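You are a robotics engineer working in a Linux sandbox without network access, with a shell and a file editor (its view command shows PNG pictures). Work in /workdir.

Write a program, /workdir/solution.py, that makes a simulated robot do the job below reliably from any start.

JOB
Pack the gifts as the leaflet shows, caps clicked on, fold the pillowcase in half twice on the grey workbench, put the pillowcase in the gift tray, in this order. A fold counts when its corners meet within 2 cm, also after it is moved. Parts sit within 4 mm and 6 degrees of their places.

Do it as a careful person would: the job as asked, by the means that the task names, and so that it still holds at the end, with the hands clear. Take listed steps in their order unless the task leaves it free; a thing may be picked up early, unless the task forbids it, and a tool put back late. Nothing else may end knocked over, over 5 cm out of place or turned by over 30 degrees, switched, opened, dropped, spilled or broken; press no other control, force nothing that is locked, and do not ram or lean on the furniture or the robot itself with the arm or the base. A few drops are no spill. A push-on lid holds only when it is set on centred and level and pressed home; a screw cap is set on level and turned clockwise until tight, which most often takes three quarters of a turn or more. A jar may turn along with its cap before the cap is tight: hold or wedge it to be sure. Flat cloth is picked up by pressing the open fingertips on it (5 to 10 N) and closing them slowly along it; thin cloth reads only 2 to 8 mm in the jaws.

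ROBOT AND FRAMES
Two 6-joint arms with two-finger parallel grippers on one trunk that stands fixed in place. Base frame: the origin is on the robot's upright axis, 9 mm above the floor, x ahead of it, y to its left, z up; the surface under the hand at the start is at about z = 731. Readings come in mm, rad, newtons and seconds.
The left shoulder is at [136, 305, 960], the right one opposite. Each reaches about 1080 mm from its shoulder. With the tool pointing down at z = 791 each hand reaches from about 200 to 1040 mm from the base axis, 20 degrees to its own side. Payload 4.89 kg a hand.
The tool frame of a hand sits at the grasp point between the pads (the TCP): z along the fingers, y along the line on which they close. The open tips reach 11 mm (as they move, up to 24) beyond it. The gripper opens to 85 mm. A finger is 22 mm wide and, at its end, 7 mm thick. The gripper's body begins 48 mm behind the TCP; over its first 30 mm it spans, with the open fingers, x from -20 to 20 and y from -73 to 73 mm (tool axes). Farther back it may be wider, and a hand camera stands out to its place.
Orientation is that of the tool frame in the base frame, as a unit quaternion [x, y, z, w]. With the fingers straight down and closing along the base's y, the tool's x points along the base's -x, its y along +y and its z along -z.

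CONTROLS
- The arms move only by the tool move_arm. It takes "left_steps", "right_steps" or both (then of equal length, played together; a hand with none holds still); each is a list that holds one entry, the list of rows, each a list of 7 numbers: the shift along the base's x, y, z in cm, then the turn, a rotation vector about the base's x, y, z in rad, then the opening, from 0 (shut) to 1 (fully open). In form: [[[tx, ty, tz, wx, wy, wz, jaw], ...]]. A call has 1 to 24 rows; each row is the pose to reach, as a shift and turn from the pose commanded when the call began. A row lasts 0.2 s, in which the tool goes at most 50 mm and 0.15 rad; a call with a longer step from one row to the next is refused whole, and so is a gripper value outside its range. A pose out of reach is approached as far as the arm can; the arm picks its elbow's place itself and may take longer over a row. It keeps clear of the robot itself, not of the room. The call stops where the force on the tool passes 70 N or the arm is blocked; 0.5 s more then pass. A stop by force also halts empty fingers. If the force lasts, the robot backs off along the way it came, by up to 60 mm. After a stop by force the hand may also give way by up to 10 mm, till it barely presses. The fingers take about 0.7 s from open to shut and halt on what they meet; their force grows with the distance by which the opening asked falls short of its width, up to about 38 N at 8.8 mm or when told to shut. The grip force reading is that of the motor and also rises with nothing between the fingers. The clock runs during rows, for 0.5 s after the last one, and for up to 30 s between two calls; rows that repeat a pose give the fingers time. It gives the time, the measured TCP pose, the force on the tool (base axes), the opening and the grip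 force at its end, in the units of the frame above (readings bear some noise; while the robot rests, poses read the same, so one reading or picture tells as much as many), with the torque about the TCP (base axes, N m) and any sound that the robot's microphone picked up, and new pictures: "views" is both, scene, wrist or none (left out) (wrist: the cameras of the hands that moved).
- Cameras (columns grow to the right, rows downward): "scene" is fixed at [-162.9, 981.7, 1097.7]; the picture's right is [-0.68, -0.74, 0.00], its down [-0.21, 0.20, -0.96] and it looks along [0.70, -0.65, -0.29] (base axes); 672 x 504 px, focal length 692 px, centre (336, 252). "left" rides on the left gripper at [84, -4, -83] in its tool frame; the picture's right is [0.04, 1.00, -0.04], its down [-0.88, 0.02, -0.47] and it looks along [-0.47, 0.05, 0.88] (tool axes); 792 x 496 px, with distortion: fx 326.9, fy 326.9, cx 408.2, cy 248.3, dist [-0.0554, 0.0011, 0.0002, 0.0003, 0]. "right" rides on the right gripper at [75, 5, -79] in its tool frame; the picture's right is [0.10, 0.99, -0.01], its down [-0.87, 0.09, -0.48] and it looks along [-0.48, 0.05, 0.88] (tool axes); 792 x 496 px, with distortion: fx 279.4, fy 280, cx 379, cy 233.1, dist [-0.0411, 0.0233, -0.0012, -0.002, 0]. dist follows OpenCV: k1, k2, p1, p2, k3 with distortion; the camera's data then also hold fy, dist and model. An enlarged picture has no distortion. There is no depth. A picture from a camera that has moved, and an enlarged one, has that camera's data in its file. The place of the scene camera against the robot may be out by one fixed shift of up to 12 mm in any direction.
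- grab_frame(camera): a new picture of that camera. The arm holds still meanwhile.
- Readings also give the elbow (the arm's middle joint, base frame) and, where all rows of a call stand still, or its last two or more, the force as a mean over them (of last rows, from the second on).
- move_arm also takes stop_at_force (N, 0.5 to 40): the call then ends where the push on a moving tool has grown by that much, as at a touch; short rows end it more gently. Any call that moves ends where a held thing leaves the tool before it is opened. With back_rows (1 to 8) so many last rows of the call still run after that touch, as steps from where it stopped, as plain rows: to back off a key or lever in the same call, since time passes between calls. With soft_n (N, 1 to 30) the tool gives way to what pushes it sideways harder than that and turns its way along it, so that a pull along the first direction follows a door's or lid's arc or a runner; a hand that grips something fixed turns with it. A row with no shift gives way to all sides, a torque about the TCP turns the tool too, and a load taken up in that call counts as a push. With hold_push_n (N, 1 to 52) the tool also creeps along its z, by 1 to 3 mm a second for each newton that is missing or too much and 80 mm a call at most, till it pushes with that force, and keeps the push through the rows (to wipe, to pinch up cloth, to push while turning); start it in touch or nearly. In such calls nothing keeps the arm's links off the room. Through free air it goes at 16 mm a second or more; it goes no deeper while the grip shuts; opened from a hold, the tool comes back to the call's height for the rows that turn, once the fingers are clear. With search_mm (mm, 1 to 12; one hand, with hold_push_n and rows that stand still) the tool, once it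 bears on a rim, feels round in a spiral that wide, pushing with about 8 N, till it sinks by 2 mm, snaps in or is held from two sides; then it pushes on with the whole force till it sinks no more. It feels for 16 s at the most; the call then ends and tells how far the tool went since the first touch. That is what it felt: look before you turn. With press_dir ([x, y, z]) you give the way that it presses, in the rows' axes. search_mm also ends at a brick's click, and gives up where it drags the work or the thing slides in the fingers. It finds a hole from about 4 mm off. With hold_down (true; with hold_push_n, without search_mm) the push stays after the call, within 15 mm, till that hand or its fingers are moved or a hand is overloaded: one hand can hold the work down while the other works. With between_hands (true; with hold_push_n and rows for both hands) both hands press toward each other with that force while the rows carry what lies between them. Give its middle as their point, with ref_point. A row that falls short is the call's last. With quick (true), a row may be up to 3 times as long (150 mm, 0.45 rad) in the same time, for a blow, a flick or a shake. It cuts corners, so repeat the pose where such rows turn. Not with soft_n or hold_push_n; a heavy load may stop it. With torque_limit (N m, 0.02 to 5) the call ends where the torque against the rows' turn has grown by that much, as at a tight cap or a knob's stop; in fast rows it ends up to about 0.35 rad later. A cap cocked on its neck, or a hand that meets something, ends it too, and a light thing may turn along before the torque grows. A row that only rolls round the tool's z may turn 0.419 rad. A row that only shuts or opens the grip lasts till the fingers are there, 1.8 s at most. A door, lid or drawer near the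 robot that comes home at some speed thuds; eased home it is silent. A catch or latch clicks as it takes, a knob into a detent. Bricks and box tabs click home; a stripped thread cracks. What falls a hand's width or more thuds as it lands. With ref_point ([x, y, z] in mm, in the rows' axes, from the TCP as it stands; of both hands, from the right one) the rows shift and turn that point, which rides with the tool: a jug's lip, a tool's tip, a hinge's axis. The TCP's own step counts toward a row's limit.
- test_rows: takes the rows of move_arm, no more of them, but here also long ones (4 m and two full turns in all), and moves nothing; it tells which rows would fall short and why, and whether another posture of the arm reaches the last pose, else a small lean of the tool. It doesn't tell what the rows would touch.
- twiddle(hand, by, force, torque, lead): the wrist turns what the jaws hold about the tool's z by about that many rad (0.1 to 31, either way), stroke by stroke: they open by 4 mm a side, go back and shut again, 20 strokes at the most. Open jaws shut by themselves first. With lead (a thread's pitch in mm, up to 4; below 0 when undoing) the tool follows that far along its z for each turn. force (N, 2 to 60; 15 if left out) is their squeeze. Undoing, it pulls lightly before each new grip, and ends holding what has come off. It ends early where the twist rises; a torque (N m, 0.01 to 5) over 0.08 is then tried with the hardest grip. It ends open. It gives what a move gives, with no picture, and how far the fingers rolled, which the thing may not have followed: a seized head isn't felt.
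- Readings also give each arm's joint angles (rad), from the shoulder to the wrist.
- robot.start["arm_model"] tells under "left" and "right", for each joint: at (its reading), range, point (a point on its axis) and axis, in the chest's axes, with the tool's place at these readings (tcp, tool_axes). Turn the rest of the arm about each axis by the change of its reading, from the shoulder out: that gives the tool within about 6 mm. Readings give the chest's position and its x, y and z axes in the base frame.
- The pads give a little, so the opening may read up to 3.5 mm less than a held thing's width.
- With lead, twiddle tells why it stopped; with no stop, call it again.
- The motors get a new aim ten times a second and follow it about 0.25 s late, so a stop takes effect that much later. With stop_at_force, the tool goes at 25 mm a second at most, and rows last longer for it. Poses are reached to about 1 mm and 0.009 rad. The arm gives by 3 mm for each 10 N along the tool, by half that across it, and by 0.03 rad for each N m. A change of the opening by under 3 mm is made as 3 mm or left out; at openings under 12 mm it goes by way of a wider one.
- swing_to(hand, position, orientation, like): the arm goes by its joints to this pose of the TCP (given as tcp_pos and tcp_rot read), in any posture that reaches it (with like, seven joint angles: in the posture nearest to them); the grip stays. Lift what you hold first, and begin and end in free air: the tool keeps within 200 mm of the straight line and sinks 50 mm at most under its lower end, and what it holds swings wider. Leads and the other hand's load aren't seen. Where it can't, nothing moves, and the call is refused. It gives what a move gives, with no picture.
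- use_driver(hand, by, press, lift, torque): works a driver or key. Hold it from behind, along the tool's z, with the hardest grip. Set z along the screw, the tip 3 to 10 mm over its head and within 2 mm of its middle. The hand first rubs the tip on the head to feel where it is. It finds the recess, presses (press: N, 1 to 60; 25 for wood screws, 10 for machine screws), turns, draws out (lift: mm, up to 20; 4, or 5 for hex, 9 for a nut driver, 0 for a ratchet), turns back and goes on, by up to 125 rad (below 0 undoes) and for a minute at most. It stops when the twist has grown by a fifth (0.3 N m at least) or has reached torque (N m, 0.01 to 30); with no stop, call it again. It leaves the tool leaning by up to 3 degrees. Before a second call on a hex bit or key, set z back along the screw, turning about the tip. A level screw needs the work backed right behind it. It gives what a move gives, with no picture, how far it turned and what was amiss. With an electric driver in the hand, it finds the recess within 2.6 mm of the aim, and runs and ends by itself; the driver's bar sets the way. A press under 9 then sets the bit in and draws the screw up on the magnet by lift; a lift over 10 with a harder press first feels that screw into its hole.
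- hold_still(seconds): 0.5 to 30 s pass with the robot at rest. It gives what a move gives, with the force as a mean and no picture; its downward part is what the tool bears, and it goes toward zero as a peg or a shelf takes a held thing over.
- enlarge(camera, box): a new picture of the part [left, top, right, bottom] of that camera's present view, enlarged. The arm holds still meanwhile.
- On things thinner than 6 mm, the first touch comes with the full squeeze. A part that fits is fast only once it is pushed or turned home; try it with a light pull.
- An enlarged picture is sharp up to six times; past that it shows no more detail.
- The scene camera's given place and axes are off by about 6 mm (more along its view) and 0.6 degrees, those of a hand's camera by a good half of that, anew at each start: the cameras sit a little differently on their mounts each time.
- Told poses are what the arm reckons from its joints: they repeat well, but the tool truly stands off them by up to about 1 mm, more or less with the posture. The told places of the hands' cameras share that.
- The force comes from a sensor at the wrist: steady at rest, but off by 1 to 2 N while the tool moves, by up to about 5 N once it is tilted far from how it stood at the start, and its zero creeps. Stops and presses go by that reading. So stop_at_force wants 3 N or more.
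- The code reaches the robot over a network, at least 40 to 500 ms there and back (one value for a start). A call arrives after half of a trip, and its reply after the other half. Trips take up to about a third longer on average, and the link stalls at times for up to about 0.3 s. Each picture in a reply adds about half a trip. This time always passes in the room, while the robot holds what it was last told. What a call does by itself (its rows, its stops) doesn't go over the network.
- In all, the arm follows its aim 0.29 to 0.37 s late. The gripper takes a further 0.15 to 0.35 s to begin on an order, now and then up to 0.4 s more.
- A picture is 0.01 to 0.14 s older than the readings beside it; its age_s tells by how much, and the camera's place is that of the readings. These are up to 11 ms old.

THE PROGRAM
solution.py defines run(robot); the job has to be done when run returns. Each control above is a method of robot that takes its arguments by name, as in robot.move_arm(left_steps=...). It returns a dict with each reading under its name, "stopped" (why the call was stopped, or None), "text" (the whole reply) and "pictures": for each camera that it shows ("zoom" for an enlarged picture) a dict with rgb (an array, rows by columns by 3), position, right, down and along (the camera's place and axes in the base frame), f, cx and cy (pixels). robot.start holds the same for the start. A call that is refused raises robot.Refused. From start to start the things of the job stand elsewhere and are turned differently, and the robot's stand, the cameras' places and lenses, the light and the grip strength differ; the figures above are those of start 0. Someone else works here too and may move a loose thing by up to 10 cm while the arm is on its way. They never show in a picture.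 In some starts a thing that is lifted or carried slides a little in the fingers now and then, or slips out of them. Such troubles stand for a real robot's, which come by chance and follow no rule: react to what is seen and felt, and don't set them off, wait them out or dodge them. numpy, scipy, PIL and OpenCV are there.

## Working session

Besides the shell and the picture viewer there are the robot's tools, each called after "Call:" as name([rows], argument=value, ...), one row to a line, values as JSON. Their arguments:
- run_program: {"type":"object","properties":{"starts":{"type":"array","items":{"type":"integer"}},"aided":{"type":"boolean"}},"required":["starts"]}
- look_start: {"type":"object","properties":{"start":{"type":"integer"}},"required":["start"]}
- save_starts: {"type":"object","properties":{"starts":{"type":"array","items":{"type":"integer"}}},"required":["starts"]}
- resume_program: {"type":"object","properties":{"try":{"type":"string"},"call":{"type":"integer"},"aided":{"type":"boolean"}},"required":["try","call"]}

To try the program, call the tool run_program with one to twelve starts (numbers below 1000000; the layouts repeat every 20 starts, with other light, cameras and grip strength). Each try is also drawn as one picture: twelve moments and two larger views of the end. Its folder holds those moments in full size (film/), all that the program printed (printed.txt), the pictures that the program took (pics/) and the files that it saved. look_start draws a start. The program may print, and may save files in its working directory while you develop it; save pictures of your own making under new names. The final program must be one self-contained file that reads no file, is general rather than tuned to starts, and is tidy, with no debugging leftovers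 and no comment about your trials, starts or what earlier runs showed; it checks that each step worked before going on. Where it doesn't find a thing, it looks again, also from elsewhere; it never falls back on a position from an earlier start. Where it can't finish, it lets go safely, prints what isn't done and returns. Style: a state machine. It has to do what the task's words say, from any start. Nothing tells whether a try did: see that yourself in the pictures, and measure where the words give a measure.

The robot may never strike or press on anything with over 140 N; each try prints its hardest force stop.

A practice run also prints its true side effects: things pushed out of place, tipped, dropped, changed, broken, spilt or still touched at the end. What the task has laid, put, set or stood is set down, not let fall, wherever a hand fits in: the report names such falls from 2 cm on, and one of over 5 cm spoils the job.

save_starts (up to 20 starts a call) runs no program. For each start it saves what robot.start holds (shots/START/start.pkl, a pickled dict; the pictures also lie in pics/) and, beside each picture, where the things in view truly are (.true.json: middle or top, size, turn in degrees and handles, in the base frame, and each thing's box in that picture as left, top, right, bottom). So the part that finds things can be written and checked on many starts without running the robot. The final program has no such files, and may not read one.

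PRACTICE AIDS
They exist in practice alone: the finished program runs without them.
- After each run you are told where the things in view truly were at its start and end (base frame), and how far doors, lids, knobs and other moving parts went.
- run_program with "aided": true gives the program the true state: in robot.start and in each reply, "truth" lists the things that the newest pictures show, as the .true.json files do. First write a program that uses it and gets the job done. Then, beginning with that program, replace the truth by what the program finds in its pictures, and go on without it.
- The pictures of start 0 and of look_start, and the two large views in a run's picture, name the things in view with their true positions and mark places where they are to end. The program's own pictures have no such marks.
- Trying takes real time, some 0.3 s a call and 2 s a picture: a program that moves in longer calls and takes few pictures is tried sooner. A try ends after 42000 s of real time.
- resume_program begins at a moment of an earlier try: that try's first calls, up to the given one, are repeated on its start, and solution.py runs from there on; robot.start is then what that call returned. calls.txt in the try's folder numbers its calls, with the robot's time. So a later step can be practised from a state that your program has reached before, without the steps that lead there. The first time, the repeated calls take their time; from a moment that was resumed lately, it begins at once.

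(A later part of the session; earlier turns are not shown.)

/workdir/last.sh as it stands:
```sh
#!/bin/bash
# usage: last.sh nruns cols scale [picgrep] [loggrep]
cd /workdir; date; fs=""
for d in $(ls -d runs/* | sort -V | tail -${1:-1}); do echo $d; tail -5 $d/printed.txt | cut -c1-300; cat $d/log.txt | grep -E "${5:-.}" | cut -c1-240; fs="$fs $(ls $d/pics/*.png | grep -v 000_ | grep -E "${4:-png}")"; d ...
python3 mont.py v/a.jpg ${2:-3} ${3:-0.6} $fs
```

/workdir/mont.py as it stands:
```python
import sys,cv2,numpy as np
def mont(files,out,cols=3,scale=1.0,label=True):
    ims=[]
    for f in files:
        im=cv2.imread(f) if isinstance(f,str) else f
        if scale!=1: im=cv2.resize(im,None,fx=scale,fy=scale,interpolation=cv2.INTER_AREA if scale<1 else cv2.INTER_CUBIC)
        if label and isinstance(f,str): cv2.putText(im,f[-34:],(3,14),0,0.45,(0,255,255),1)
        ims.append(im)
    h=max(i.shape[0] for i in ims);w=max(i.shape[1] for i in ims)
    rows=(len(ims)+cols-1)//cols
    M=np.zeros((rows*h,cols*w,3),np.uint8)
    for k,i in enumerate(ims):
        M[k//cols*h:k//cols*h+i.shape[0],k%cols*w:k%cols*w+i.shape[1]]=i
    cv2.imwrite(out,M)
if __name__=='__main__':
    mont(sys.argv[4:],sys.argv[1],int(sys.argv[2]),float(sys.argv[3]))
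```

Call:
run_program(starts=[1008,1028,1048,1068,1088,1108,1128,1148,1168,1188,1208,1228], aided=true)

```text
start 1008: the program ran to its end; ended at 75 s after 30 calls; force stops 0; side effects: none; picture: runs/018_start1008/film.png
truly, at the start (base frame, mm): pillow mist bottle middle [598.0, 461.0, 810.0], turned 132.0 degrees; sleep balm jar middle [416.0, 514.0, 777.0], turned -55.0 degrees; lavender oil bottle middle [451.0, 429.0, 798.0], turned -88.0 degrees; white spray cap middle [553.0, 418.0, 772.0], turned -125.0 degrees; balm lid middle [656.0, 378.0, 766.0], turned 75.0 degrees; pillowcase middle [612.0, 130.0, 750.0], its own corners [[399.0, 278.0, 750.0], [412.0, -23.0, 750.0], [815.0, -11.0, 752.0], [802.0, 290.0, 750.0]], 100% lying open; grey workbench top [787.0, 110.0, 750.0], turned -87.0 degrees; gift tray top [570.0, -237.0, 753.0], turned -87.0 degrees; small gift board middle [560.0, 448.0, 754.0], turned -95.0 degrees; gift tray middle [610.0, -235.0, 769.0], turned -87.0 degrees
truly, at the end (base frame, mm): pillow mist bottle middle [598.0, 461.0, 810.0], turned 132.0 degrees; sleep balm jar middle [416.0, 514.0, 777.0], turned -55.0 degrees; lavender oil bottle middle [451.0, 429.0, 798.0], turned -88.0 degrees; white spray cap middle [553.0, 418.0, 772.0], turned -125.0 degrees; balm lid middle [656.0, 378.0, 766.0], turned 75.0 degrees; pillowcase middle [581.0, 144.0, 756.0], its own corners [[680.0, 70.0, 754.0], [674.0, 79.0, 752.0], [676.0, 73.0, 750.0], [667.0, 67.0, 757.0]], 26% lying open; grey workbench top [787.0, 110.0, 750.0], turned -87.0 degrees; gift tray top [570.0, -237.0, 753.0], turned -87.0 degrees; small gift board middle [560.0, 448.0, 754.0], turned -95.0 degrees; gift tray middle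 [610.0, -235.0, 769.0], turned -87.0 degrees

start 1028: the program ran to its end; ended at 77 s after 30 calls; force stops 0; side effects: none; picture: runs/018_start1028/film.png
truly, at the start (base frame, mm): pillow mist bottle middle [598.0, 461.0, 810.0], turned 132.0 degrees; sleep balm jar middle [416.0, 514.0, 777.0], turned -55.0 degrees; lavender oil bottle middle [451.0, 429.0, 798.0], turned -88.0 degrees; white spray cap middle [553.0, 418.0, 772.0], turned -125.0 degrees; balm lid middle [656.0, 378.0, 766.0], turned 75.0 degrees; pillowcase middle [612.0, 130.0, 750.0], its own corners [[399.0, 278.0, 750.0], [412.0, -23.0, 750.0], [815.0, -11.0, 752.0], [802.0, 290.0, 750.0]], 100% lying open; grey workbench top [787.0, 110.0, 750.0], turned -87.0 degrees; gift tray top [570.0, -237.0, 753.0], turned -87.0 degrees; small gift board middle [560.0, 448.0, 754.0], turned -95.0 degrees; gift tray middle [610.0, -235.0, 769.0], turned -87.0 degrees
truly, at the end (base frame, mm): pillow mist bottle middle [598.0, 461.0, 810.0], turned 132.0 degrees; sleep balm jar middle [416.0, 514.0, 777.0], turned -55.0 degrees; lavender oil bottle middle [451.0, 429.0, 798.0], turned -88.0 degrees; white spray cap middle [553.0, 418.0, 772.0], turned -125.0 degrees; balm lid middle [656.0, 378.0, 766.0], turned 75.0 degrees; pillowcase middle [564.0, 140.0, 758.0], its own corners [[660.0, 66.0, 750.0], [666.0, 88.0, 750.0], [645.0, 69.0, 750.0], [646.0, 66.0, 754.0]], 24% lying open; grey workbench top [787.0, 110.0, 750.0], turned -87.0 degrees; gift tray top [570.0, -237.0, 753.0], turned -87.0 degrees; small gift board middle [560.0, 448.0, 754.0], turned -95.0 degrees; gift tray middle [610.0, -235.0, 769.0], turned -87.0 degrees

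start 1048: the program ran to its end; ended at 99 s after 39 calls; force stops 0; side effects: none; picture: runs/018_start1048/film.png
truly, at the start (base frame, mm): pillow mist bottle middle [598.0, 461.0, 810.0], turned 132.0 degrees; sleep balm jar middle [416.0, 514.0, 777.0], turned -55.0 degrees; lavender oil bottle middle [451.0, 429.0, 798.0], turned -88.0 degrees; white spray cap middle [553.0, 418.0, 772.0], turned -125.0 degrees; balm lid middle [656.0, 378.0, 766.0], turned 75.0 degrees; pillowcase middle [612.0, 130.0, 750.0], its own corners [[399.0, 278.0, 750.0], [412.0, -23.0, 750.0], [815.0, -11.0, 752.0], [802.0, 290.0, 750.0]], 100% lying open; grey workbench top [787.0, 110.0, 750.0], turned -87.0 degrees; gift tray top [570.0, -237.0, 753.0], turned -87.0 degrees; small gift board middle [560.0, 448.0, 754.0], turned -95.0 degrees; gift tray middle [610.0, -235.0, 769.0], turned -87.0 degrees
truly, at the end (base frame, mm): pillow mist bottle middle [598.0, 461.0, 810.0], turned 132.0 degrees; sleep balm jar middle [416.0, 514.0, 777.0], turned -55.0 degrees; lavender oil bottle middle [451.0, 429.0, 798.0], turned -88.0 degrees; white spray cap middle [553.0, 418.0, 772.0], turned -125.0 degrees; balm lid middle [656.0, 378.0, 766.0], turned 75.0 degrees; pillowcase middle [562.0, 137.0, 758.0], its own corners [[658.0, 70.0, 754.0], [659.0, 82.0, 751.0], [658.0, 79.0, 750.0], [646.0, 74.0, 756.0]], 24% lying open; grey workbench top [787.0, 110.0, 750.0], turned -87.0 degrees; gift tray top [570.0, -237.0, 753.0], turned -87.0 degrees; small gift board middle [560.0, 448.0, 754.0], turned -95.0 degrees; gift tray middle [610.0, -235.0, 769.0], turned -87.0 degrees

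start 1068: the program ran to its end; ended at 95 s after 39 calls; force stops 0; side effects: none; picture: runs/018_start1068/film.png
truly, at the start (base frame, mm): pillow mist bottle middle [598.0, 461.0, 810.0], turned 132.0 degrees; sleep balm jar middle [416.0, 514.0, 777.0], turned -55.0 degrees; lavender oil bottle middle [451.0, 429.0, 798.0], turned -88.0 degrees; white spray cap middle [553.0, 418.0, 772.0], turned -125.0 degrees; balm lid middle [656.0, 378.0, 766.0], turned 75.0 degrees; pillowcase middle [612.0, 130.0, 750.0], its own corners [[399.0, 278.0, 750.0], [412.0, -23.0, 750.0], [815.0, -11.0, 752.0], [802.0, 290.0, 750.0]], 100% lying open; grey workbench top [787.0, 110.0, 750.0], turned -87.0 degrees; gift tray top [570.0, -237.0, 753.0], turned -87.0 degrees; small gift board middle [560.0, 448.0, 754.0], turned -95.0 degrees; gift tray middle [610.0, -235.0, 769.0], turned -87.0 degrees
truly, at the end (base frame, mm): pillow mist bottle middle [598.0, 461.0, 810.0], turned 132.0 degrees; sleep balm jar middle [416.0, 514.0, 777.0], turned -55.0 degrees; lavender oil bottle middle [451.0, 429.0, 798.0], turned -88.0 degrees; white spray cap middle [553.0, 418.0, 772.0], turned -125.0 degrees; balm lid middle [656.0, 378.0, 766.0], turned 75.0 degrees; pillowcase middle [560.0, 146.0, 759.0], its own corners [[667.0, 93.0, 754.0], [661.0, 99.0, 751.0], [661.0, 96.0, 750.0], [654.0, 87.0, 757.0]], 22% lying open; grey workbench top [787.0, 110.0, 750.0], turned -87.0 degrees; gift tray top [570.0, -237.0, 753.0], turned -87.0 degrees; small gift board middle [560.0, 448.0, 754.0], turned -95.0 degrees; gift tray middle [610.0, -235.0, 769.0], turned -87.0 degrees

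start 1088: the program ran to its end; ended at 93 s after 35 calls; force stops 0; side effects: none; picture: runs/018_start1088/film.png
truly, at the start (base frame, mm): pillow mist bottle middle [598.0, 461.0, 810.0], turned 132.0 degrees; sleep balm jar middle [416.0, 514.0, 777.0], turned -55.0 degrees; lavender oil bottle middle [451.0, 429.0, 798.0], turned -88.0 degrees; white spray cap middle [553.0, 418.0, 772.0], turned -125.0 degrees; balm lid middle [656.0, 378.0, 766.0], turned 75.0 degrees; pillowcase middle [612.0, 130.0, 750.0], its own corners [[399.0, 278.0, 750.0], [412.0, -23.0, 750.0], [815.0, -11.0, 752.0], [802.0, 290.0, 750.0]], 100% lying open; grey workbench top [787.0, 110.0, 750.0], turned -87.0 degrees; gift tray top [570.0, -237.0, 753.0], turned -87.0 degrees; small gift board middle [560.0, 448.0, 754.0], turned -95.0 degrees; gift tray middle [610.0, -235.0, 769.0], turned -87.0 degrees; gift set leaflet middle [1027.0, -101.0, 891.0], turned -85.0 degrees
truly, at the end (base frame, mm): pillow mist bottle middle [598.0, 461.0, 810.0], turned 132.0 degrees; sleep balm jar middle [416.0, 514.0, 777.0], turned -55.0 degrees; lavender oil bottle middle [451.0, 429.0, 798.0], turned -88.0 degrees; white spray cap middle [553.0, 418.0, 772.0], turned -125.0 degrees; balm lid middle [656.0, 378.0, 766.0], turned 75.0 degrees; pillowcase middle [569.0, 146.0, 760.0], its own corners [[669.0, 93.0, 754.0], [671.0, 100.0, 751.0], [674.0, 110.0, 750.0], [643.0, 85.0, 755.0]], 21% lying open; grey workbench top [787.0, 110.0, 750.0], turned -87.0 degrees; gift tray top [570.0, -237.0, 753.0], turned -87.0 degrees; small gift board middle [560.0, 448.0, 754.0], turned -95.0 degrees; gift tray middle [610.0, -235.0, 769.0], turned -87.0 degrees

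start 1108: the program ran to its end; ended at 83 s after 35 calls; force stops 0; side effects: none; picture: runs/018_start1108/film.png
truly, at the start (base frame, mm): pillow mist bottle middle [598.0, 461.0, 810.0], turned 132.0 degrees; sleep balm jar middle [416.0, 514.0, 777.0], turned -55.0 degrees; lavender oil bottle middle [451.0, 429.0, 798.0], turned -88.0 degrees; white spray cap middle [553.0, 418.0, 772.0], turned -125.0 degrees; balm lid middle [656.0, 378.0, 766.0], turned 75.0 degrees; pillowcase middle [612.0, 130.0, 750.0], its own corners [[399.0, 278.0, 750.0], [412.0, -23.0, 750.0], [815.0, -11.0, 752.0], [802.0, 290.0, 750.0]], 100% lying open; grey workbench top [787.0, 110.0, 750.0], turned -87.0 degrees; gift tray top [570.0, -237.0, 753.0], turned -87.0 degrees; small gift board middle [560.0, 448.0, 754.0], turned -95.0 degrees; gift tray middle [610.0, -235.0, 769.0], turned -87.0 degrees
truly, at the end (base frame, mm): pillow mist bottle middle [598.0, 461.0, 810.0], turned 132.0 degrees; sleep balm jar middle [416.0, 514.0, 777.0], turned -55.0 degrees; lavender oil bottle middle [451.0, 429.0, 798.0], turned -88.0 degrees; white spray cap middle [553.0, 418.0, 772.0], turned -125.0 degrees; balm lid middle [656.0, 378.0, 766.0], turned 75.0 degrees; pillowcase middle [572.0, 147.0, 759.0], its own corners [[673.0, 92.0, 754.0], [661.0, 64.0, 753.0], [669.0, 66.0, 750.0], [656.0, 83.0, 757.0]], 26% lying open; grey workbench top [787.0, 110.0, 750.0], turned -87.0 degrees; gift tray top [570.0, -237.0, 753.0], turned -87.0 degrees; small gift board middle [560.0, 448.0, 754.0], turned -95.0 degrees; gift tray middle [610.0, -235.0, 769.0], turned -87.0 degrees

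start 1128: the program ran to its end; ended at 78 s after 30 calls; force stops 0; side effects: none; picture: runs/018_start1128/film.png
truly, at the start (base frame, mm): pillow mist bottle middle [598.0, 461.0, 810.0], turned 132.0 degrees; sleep balm jar middle [416.0, 514.0, 777.0], turned -55.0 degrees; lavender oil bottle middle [451.0, 429.0, 798.0], turned -88.0 degrees; white spray cap middle [553.0, 418.0, 772.0], turned -125.0 degrees; balm lid middle [656.0, 378.0, 766.0], turned 75.0 degrees; pillowcase middle [612.0, 130.0, 750.0], its own corners [[399.0, 278.0, 750.0], [412.0, -23.0, 750.0], [815.0, -11.0, 752.0], [802.0, 290.0, 750.0]], 100% lying open; grey workbench top [787.0, 110.0, 750.0], turned -87.0 degrees; gift tray top [570.0, -237.0, 753.0], turned -87.0 degrees; small gift board middle [560.0, 448.0, 754.0], turned -95.0 degrees; gift tray middle [610.0, -235.0, 769.0], turned -87.0 degrees
truly, at the end (base frame, mm): pillow mist bottle middle [598.0, 461.0, 810.0], turned 132.0 degrees; sleep balm jar middle [416.0, 514.0, 777.0], turned -55.0 degrees; lavender oil bottle middle [451.0, 429.0, 798.0], turned -88.0 degrees; white spray cap middle [553.0, 418.0, 772.0], turned -125.0 degrees; balm lid middle [656.0, 378.0, 766.0], turned 75.0 degrees; pillowcase middle [581.0, 143.0, 758.0], its own corners [[665.0, 66.0, 754.0], [665.0, 54.0, 752.0], [667.0, 53.0, 750.0], [651.0, 68.0, 757.0]], 27% lying open; grey workbench top [787.0, 110.0, 750.0], turned -87.0 degrees; gift tray top [570.0, -237.0, 753.0], turned -87.0 degrees; small gift board middle [560.0, 448.0, 754.0], turned -95.0 degrees; gift tray middle [610.0, -235.0, 769.0], turned -87.0 degrees

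start 1148: the program ran to its end; ended at 71 s after 30 calls; force stops 0; side effects: none; picture: runs/018_start1148/film.png
truly, at the start (base frame, mm): pillow mist bottle middle [598.0, 461.0, 810.0], turned 132.0 degrees; sleep balm jar middle [416.0, 514.0, 777.0], turned -55.0 degrees; lavender oil bottle middle [451.0, 429.0, 798.0], turned -88.0 degrees; white spray cap middle [553.0, 418.0, 772.0], turned -125.0 degrees; balm lid middle [656.0, 378.0, 766.0], turned 75.0 degrees; pillowcase middle [612.0, 130.0, 750.0], its own corners [[399.0, 278.0, 750.0], [412.0, -23.0, 750.0], [815.0, -11.0, 752.0], [802.0, 290.0, 750.0]], 100% lying open; grey workbench top [787.0, 110.0, 750.0], turned -87.0 degrees; gift tray top [570.0, -237.0, 753.0], turned -87.0 degrees; small gift board middle [560.0, 448.0, 754.0], turned -95.0 degrees; gift tray middle [610.0, -235.0, 769.0], turned -87.0 degrees
truly, at the end (base frame, mm): pillow mist bottle middle [598.0, 461.0, 810.0], turned 132.0 degrees; sleep balm jar middle [416.0, 514.0, 777.0], turned -55.0 degrees; lavender oil bottle middle [451.0, 429.0, 798.0], turned -88.0 degrees; white spray cap middle [553.0, 418.0, 772.0], turned -125.0 degrees; balm lid middle [656.0, 378.0, 766.0], turned 75.0 degrees; pillowcase middle [569.0, 145.0, 758.0], its own corners [[667.0, 73.0, 752.0], [662.0, 84.0, 751.0], [659.0, 81.0, 750.0], [658.0, 81.0, 755.0]], 22% lying open; grey workbench top [787.0, 110.0, 750.0], turned -87.0 degrees; gift tray top [570.0, -237.0, 753.0], turned -87.0 degrees; small gift board middle [560.0, 448.0, 754.0], turned -95.0 degrees; gift tray middle [610.0, -235.0, 769.0], turned -87.0 degrees

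start 1168: the program ran to its end; ended at 85 s after 35 calls; force stops 0; side effects: none; picture: runs/018_start1168/film.png
truly, at the start (base frame, mm): pillow mist bottle middle [598.0, 461.0, 810.0], turned 132.0 degrees; sleep balm jar middle [416.0, 514.0, 777.0], turned -55.0 degrees; lavender oil bottle middle [451.0, 429.0, 798.0], turned -88.0 degrees; white spray cap middle [553.0, 418.0, 772.0], turned -125.0 degrees; balm lid middle [656.0, 378.0, 766.0], turned 75.0 degrees; pillowcase middle [612.0, 130.0, 750.0], its own corners [[399.0, 278.0, 750.0], [412.0, -23.0, 750.0], [815.0, -11.0, 752.0], [802.0, 290.0, 750.0]], 100% lying open; grey workbench top [787.0, 110.0, 750.0], turned -87.0 degrees; gift tray top [570.0, -237.0, 753.0], turned -87.0 degrees; gift tray middle [610.0, -235.0, 769.0], turned -87.0 degrees; small gift board middle [560.0, 448.0, 754.0], turned -95.0 degrees; gift set leaflet middle [1027.0, -101.0, 891.0], turned -85.0 degrees
truly, at the end (base frame, mm): pillow mist bottle middle [598.0, 461.0, 810.0], turned 132.0 degrees; sleep balm jar middle [416.0, 514.0, 777.0], turned -55.0 degrees; lavender oil bottle middle [451.0, 429.0, 798.0], turned -88.0 degrees; white spray cap middle [553.0, 418.0, 772.0], turned -125.0 degrees; balm lid middle [656.0, 378.0, 766.0], turned 75.0 degrees; pillowcase middle [541.0, 131.0, 756.0], its own corners [[643.0, 59.0, 755.0], [635.0, 65.0, 752.0], [638.0, 64.0, 750.0], [628.0, 57.0, 757.0]], 27% lying open; grey workbench top [787.0, 110.0, 750.0], turned -87.0 degrees; gift tray top [570.0, -237.0, 753.0], turned -87.0 degrees; small gift board middle [560.0, 448.0, 754.0], turned -95.0 degrees; gift tray middle [610.0, -235.0, 769.0], turned -87.0 degrees

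start 1188: the program ran to its end; ended at 74 s after 30 calls; force stops 0; side effects: none; picture: runs/018_start1188/film.png
truly, at the start (base frame, mm): pillow mist bottle middle [598.0, 461.0, 810.0], turned 132.0 degrees; sleep balm jar middle [416.0, 514.0, 777.0], turned -55.0 degrees; lavender oil bottle middle [451.0, 429.0, 798.0], turned -88.0 degrees; white spray cap middle [553.0, 418.0, 772.0], turned -125.0 degrees; balm lid middle [656.0, 378.0, 766.0], turned 75.0 degrees; pillowcase middle [612.0, 130.0, 750.0], its own corners [[399.0, 278.0, 750.0], [412.0, -23.0, 750.0], [815.0, -11.0, 752.0], [802.0, 290.0, 750.0]], 100% lying open; grey workbench top [787.0, 110.0, 750.0], turned -87.0 degrees; gift tray top [570.0, -237.0, 753.0], turned -87.0 degrees; small gift board middle [560.0, 448.0, 754.0], turned -95.0 degrees; gift tray middle [610.0, -235.0, 769.0], turned -87.0 degrees
truly, at the end (base frame, mm): pillow mist bottle middle [598.0, 461.0, 810.0], turned 132.0 degrees; sleep balm jar middle [416.0, 514.0, 777.0], turned -55.0 degrees; lavender oil bottle middle [451.0, 429.0, 798.0], turned -88.0 degrees; white spray cap middle [553.0, 418.0, 772.0], turned -125.0 degrees; balm lid middle [656.0, 378.0, 766.0], turned 75.0 degrees; pillowcase middle [582.0, 142.0, 760.0], its own corners [[676.0, 67.0, 751.0], [672.0, 82.0, 752.0], [669.0, 73.0, 750.0], [664.0, 69.0, 755.0]], 22% lying open; grey workbench top [787.0, 110.0, 750.0], turned -87.0 degrees; gift tray top [570.0, -237.0, 753.0], turned -87.0 degrees; small gift board middle [560.0, 448.0, 754.0], turned -95.0 degrees; gift tray middle [610.0, -235.0, 769.0], turned -87.0 degrees

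start 1208: the program ran to its end; ended at 95 s after 39 calls; force stops 0; side effects: none; picture: runs/018_start1208/film.png
truly, at the start (base frame, mm): pillow mist bottle middle [598.0, 461.0, 810.0], turned 132.0 degrees; sleep balm jar middle [416.0, 514.0, 777.0], turned -55.0 degrees; lavender oil bottle middle [451.0, 429.0, 798.0], turned -88.0 degrees; white spray cap middle [553.0, 418.0, 772.0], turned -125.0 degrees; balm lid middle [656.0, 378.0, 766.0], turned 75.0 degrees; pillowcase middle [612.0, 130.0, 750.0], its own corners [[399.0, 278.0, 750.0], [412.0, -23.0, 750.0], [815.0, -11.0, 752.0], [802.0, 290.0, 750.0]], 100% lying open; grey workbench top [787.0, 110.0, 750.0], turned -87.0 degrees; gift tray top [570.0, -237.0, 753.0], turned -87.0 degrees; small gift board middle [560.0, 448.0, 754.0], turned -95.0 degrees; gift tray middle [610.0, -235.0, 769.0], turned -87.0 degrees
truly, at the end (base frame, mm): pillow mist bottle middle [598.0, 461.0, 810.0], turned 132.0 degrees; sleep balm jar middle [416.0, 514.0, 777.0], turned -55.0 degrees; lavender oil bottle middle [451.0, 429.0, 798.0], turned -88.0 degrees; white spray cap middle [553.0, 418.0, 772.0], turned -125.0 degrees; balm lid middle [656.0, 378.0, 766.0], turned 75.0 degrees; pillowcase middle [544.0, 135.0, 758.0], its own corners [[643.0, 65.0, 750.0], [642.0, 84.0, 752.0], [640.0, 91.0, 750.0], [630.0, 72.0, 755.0]], 23% lying open; grey workbench top [787.0, 110.0, 750.0], turned -87.0 degrees; small gift board middle [560.0, 448.0, 754.0], turned -95.0 degrees; gift tray middle [610.0, -235.0, 769.0], turned -87.0 degrees

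start 1228: the program ran to its end; ended at 101 s after 39 calls; force stops 0; side effects: none; picture: runs/018_start1228/film.png
truly, at the start (base frame, mm): pillow mist bottle middle [598.0, 461.0, 810.0], turned 132.0 degrees; sleep balm jar middle [416.0, 514.0, 777.0], turned -55.0 degrees; lavender oil bottle middle [451.0, 429.0, 798.0], turned -88.0 degrees; white spray cap middle [553.0, 418.0, 772.0], turned -125.0 degrees; balm lid middle [656.0, 378.0, 766.0], turned 75.0 degrees; pillowcase middle [612.0, 130.0, 750.0], its own corners [[399.0, 278.0, 750.0], [412.0, -23.0, 750.0], [815.0, -11.0, 752.0], [802.0, 290.0, 750.0]], 100% lying open; grey workbench top [787.0, 110.0, 750.0], turned -87.0 degrees; gift tray top [570.0, -237.0, 753.0], turned -87.0 degrees; small gift board middle [560.0, 448.0, 754.0], turned -95.0 degrees; gift tray middle [610.0, -235.0, 769.0], turned -87.0 degrees
truly, at the end (base frame, mm): pillow mist bottle middle [598.0, 461.0, 810.0], turned 132.0 degrees; sleep balm jar middle [416.0, 514.0, 777.0], turned -55.0 degrees; lavender oil bottle middle [451.0, 429.0, 798.0], turned -88.0 degrees; white spray cap middle [553.0, 418.0, 772.0], turned -125.0 degrees; balm lid middle [656.0, 378.0, 766.0], turned 75.0 degrees; pillowcase middle [569.0, 145.0, 758.0], its own corners [[668.0, 83.0, 753.0], [667.0, 89.0, 752.0], [668.0, 92.0, 750.0], [657.0, 83.0, 755.0]], 23% lying open; grey workbench top [787.0, 110.0, 750.0], turned -87.0 degrees; small gift board middle [560.0, 448.0, 754.0], turned -95.0 degrees; gift tray middle [610.0, -235.0, 769.0], turned -87.0 degrees
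```

```bash
cd /workdir && ./last.sh 12 8 0.34 "0[2-9].*zoom" "VAR|CL |STOP"
```

```text
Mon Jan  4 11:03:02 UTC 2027
runs/018_start1008
VAR 0 ((-3, (75, -45, -45), 6, 6, (25, 160)), (70, 8, 70, -8, -1, 0.5))
CL f2 jaws [[3.8, 3.2]]
CL f2 done [3.8, 3.2] (-119 1 1) (-118 -18 0) (-107 -8 0) (-107 0 5) top 36 open 0.27 d03 13 d12 15 max 21
CL ca pinch (-93 5 0) (-90 -15 0) (-79 -4 0) (-81 4 5) top 39 open 0.21 d03 12 d12 15 max 21
CL ca done [9.9] (-89 16 4) (-86 5 2) (-86 12 0) (-76 14 7) top 28 open 0.26 d03 13 d12 6 max 14
runs/018_start1028
VAR 1 ((-7, (75, -45, -45), 6, 6, (25, 160)), (70, 8, 70, -8, -1, 0))
CL f2 jaws [[4.0, 3.6]]
CL f2 done [3.6, 3.6] (-119 -1 0) (-139 -35 0) (-116 -17 0) (-105 -2 2) top 38 open 0.28 d03 13 d12 29 max 47
CL ca pinch (-77 15 0) (-99 -16 0) (-76 -1 0) (-63 12 8) top 40 open 0.21 d03 16 d12 27 max 46
CL ca done [6.1] (-58 21 0) (-71 2 0) (-45 13 0) (-45 16 4) top 34 open 0.24 d03 14 d12 28 max 30
runs/018_start1048
VAR 2 ((-3, (60, 50, -45), 6, 4, (25, 160)), (55, 8, 70, -8, -1, 0.5))
CL f2 jaws [[10.8, 3.5], [10.5, 3.5], [9.2, 3.5]]
CL f2 pleat (-104 -13 0) (102 -5 1) (101 -2 3) (-92 -15 2) top 57 open 0.34 d03 12 d12 3 max 206
CL f2 done [9.2, 3.2] (-103 -13 3) (-98 -7 0) (-90 -2 0) (-89 -15 6) top 29 open 0.28 d03 14 d12 9 max 17
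CL ca pinch (-113 -6 3) (-107 0 0) (-100 4 0) (-97 -9 6) top 28 open 0.23 d03 16 d12 8 max 16
CL ca done [6.8] (-101 12 4) (-106 1 1) (-104 4 0) (-91 4 6) top 30 open 0.24 d03 12 d12 3 max 16
runs/018_start1068
VAR 3 ((-3, (60, 50, -45), 10, 4, (25, 160)), (55, 8, 90, -8, -1, 0.5))
CL f2 jaws [[9.9, 6.1], [9.6, 3.2], [4.5, 4.8]]
CL f2 pleat (-116 -10 0) (105 -6 1) (103 -2 3) (-106 -15 2) top 53 open 0.35 d03 11 d12 4 max 220
CL f2 done [4.5, 3.2] (-118 -12 0) (-106 -15 0) (-95 -8 0) (-104 -14 6) top 28 open 0.27 d03 15 d12 13 max 23
CL ca pinch (-108 -4 3) (-100 -7 1) (-90 4 0) (-92 -5 6) top 45 open 0.22 d03 15 d12 15 max 20
CL ca done [5.8] (-107 -4 4) (-103 -12 1) (-102 -9 0) (-92 -3 7) top 39 open 0.22 d03 14 d12 3 max 15
runs/018_start1088
VAR 4 ((-3, (70, 60, -45), 6, 6, (25, 160)), (85, 8, 90, -8, -1, 0.5))
CL f2 jaws [[3.9, 3.7], [3.9, 3.7]]
CL f2 pleat (-116 -13 0) (96 3 1) (99 4 3) (-91 -8 2) top 55 open 0.34 d03 24 d12 3 max 215
CL f2 done [3.9, 3.7] (-120 -18 0) (-93 -1 0) (-87 2 0) (-92 -9 5) top 27 open 0.28 d03 29 d12 7 max 38
CL ca pinch (-101 -16 0) (-75 2 1) (-68 5 0) (-74 -11 6) top 38 open 0.2 d03 28 d12 7 max 39
CL ca done [6.0] (-86 -9 4) (-90 -15 1) (-97 -24 0) (-59 -11 5) top 38 open 0.21 d03 27 d12 10 max 40
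runs/018_start1108
VAR 5 ((-3, (70, 40, -45), 6, 6, (25, 160)), (70, 4, 90, -8, -1, 0.8))
CL f2 jaws [[4.0, 3.6], [3.6, 3.2]]
CL f2 pleat (-116 -9 0) (113 2 1) (117 5 4) (-106 -8 3) top 40 open 0.4 d03 10 d12 5 max 233
CL f2 done [3.6, 3.2] (-116 -14 3) (-106 -7 2) (-102 0 0) (-105 -13 7) top 34 open 0.26 d03 11 d12 8 max 19
CL ca pinch (-103 -11 4) (-91 -4 2) (-86 4 0) (-90 -11 7) top 42 open 0.2 d03 13 d12 9 max 22
CL ca done [7.6] (-95 -5 4) (-74 17 3) (-82 18 0) (-76 -3 7) top 35 open 0.26 d03 19 d12 8 max 30
runs/018_start1128
VAR 6 ((-3, (75, -45, -45), 4, 6, (25, 160)), (70, 8, 50, -8, -1, 0.5))
CL f2 jaws [[4.1, 3.7]]
CL f2 done [4.1, 3.7] (-111 -16 1) (-105 -7 0) (-95 -2 0) (-99 -13 8) top 34 open 0.26 d03 14 d12 10 max 21
CL ca pinch (-94 -1 1) (-88 7 0) (-78 12 0) (-83 1 8) top 37 open 0.21 d03 13 d12 10 max 20
CL ca done [12.9] (-82 19 4) (-78 30 2) (-80 32 0) (-70 12 7) top 32 open 0.27 d03 14 d12 3 max 23
runs/018_start1148
VAR 7 ((-3, (80, -45, -45), 6, 10, (25, 160)), (70, 14, 90, -8, -1, 0.5))
CL f2 jaws [[5.2, 3.6]]
CL f2 done [5.2, 3.2] (-117 1 0) (-116 -13 0) (-103 -6 0) (-103 -1 4) top 33 open 0.26 d03 14 d12 15 max 18
CL ca pinch (-91 5 0) (-91 -9 0) (-77 -1 0) (-77 3 4) top 43 open 0.22 d03 14 d12 15 max 18
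CL ca done [4.9] (-80 7 2) (-80 -5 1) (-76 -3 0) (-75 -3 5) top 39 open 0.22 d03 12 d12 4 max 12
runs/018_start1168
VAR 8 ((0, (75, -45, -45), 6, 6, (25, 160)), (70, 8, 70, -8, 0, 0.5))
CL f2 jaws [[11.7, 4.7], [3.9, 3.5]]
CL f2 pleat (-117 -1 0) (120 -8 2) (119 -6 4) (-101 -3 11) top 38 open 0.4 d03 19 d12 3 max 236
CL f2 done [3.9, 3.5] (-116 2 1) (-116 -17 0) (-107 -8 0) (-108 -4 6) top 27 open 0.27 d03 11 d12 12 max 18
CL ca pinch (-91 9 2) (-92 -9 1) (-84 -1 0) (-79 2 6) top 42 open 0.22 d03 14 d12 11 max 18
CL ca done [8.6] (-90 14 5) (-84 6 2) (-87 8 0) (-75 11 7) top 26 open 0.27 d03 15 d12 3 max 15
runs/018_start1188
VAR 9 ((-3, (75, -45, -45), 6, 6, (40, 175)), (85, 8, 70, -20, -1, 0.5))
CL f2 jaws [[4.4, 8.4]]
CL f2 done [4.4, 8.4] (-116 4 2) (-111 -8 2) (-105 0 0) (-103 2 6) top 25 open 0.27 d03 13 d12 9 max 13
CL ca pinch (-92 0 2) (-86 -11 2) (-80 -4 0) (-78 -1 6) top 44 open 0.21 d03 14 d12 9 max 14
CL ca done [6.4] (-85 12 1) (-86 -3 2) (-80 4 0) (-74 6 5) top 37 open 0.22 d03 12 d12 9 max 15
runs/018_start1208
VAR 10 ((-3, (85, -45, -45), 5, 6, (25, 160)), (60, 8, 80, -8, -0.5, 0.8))
CL f2 jaws [[7.3, 4.0], [6.9, 4.0], [13.2, 5.9]]
CL f2 pleat (-86 4 0) (90 -4 1) (91 -1 3) (-72 1 2) top 53 open 0.31 d03 14 d12 3 max 176
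CL f2 done [13.2, 3.6] (-95 -4 1) (-91 -11 0) (-79 -5 0) (-91 -16 5) top 27 open 0.26 d03 13 d12 13 max 17
CL ca pinch (-104 6 2) (-100 -1 0) (-88 5 0) (-98 -9 6) top 40 open 0.22 d03 16 d12 13 max 17
CL ca done [5.0] (-102 10 0) (-107 -8 2) (-108 -15 0) (-92 -1 5) top 32 open 0.23 d03 15 d12 7 max 26
runs/018_start1228
VAR 11 ((-3, (50, 50, 50), 8, 3, (25, 160)), (70, 8, 90, -8, -1, 0.5))
CL f2 jaws [[10.3, 2.7], [4.2, 3.4], [12.5, 4.2]]
CL f2 pleat (-105 -8 0) (101 0 1) (102 3 3) (-93 -9 2) top 45 open 0.35 d03 11 d12 3 max 206
CL f2 done [12.5, 4.2] (-109 -11 3) (-104 -7 1) (-96 1 0) (-97 -10 5) top 31 open 0.27 d03 12 d12 11 max 18
CL ca pinch (-94 -5 2) (-88 -1 1) (-81 7 0) (-82 -6 5) top 35 open 0.2 d03 13 d12 10 max 18
CL ca done [6.1] (-93 1 3) (-94 -5 2) (-96 -8 0) (-83 -3 5) top 34 open 0.23 d03 11 d12 3 max 15
```

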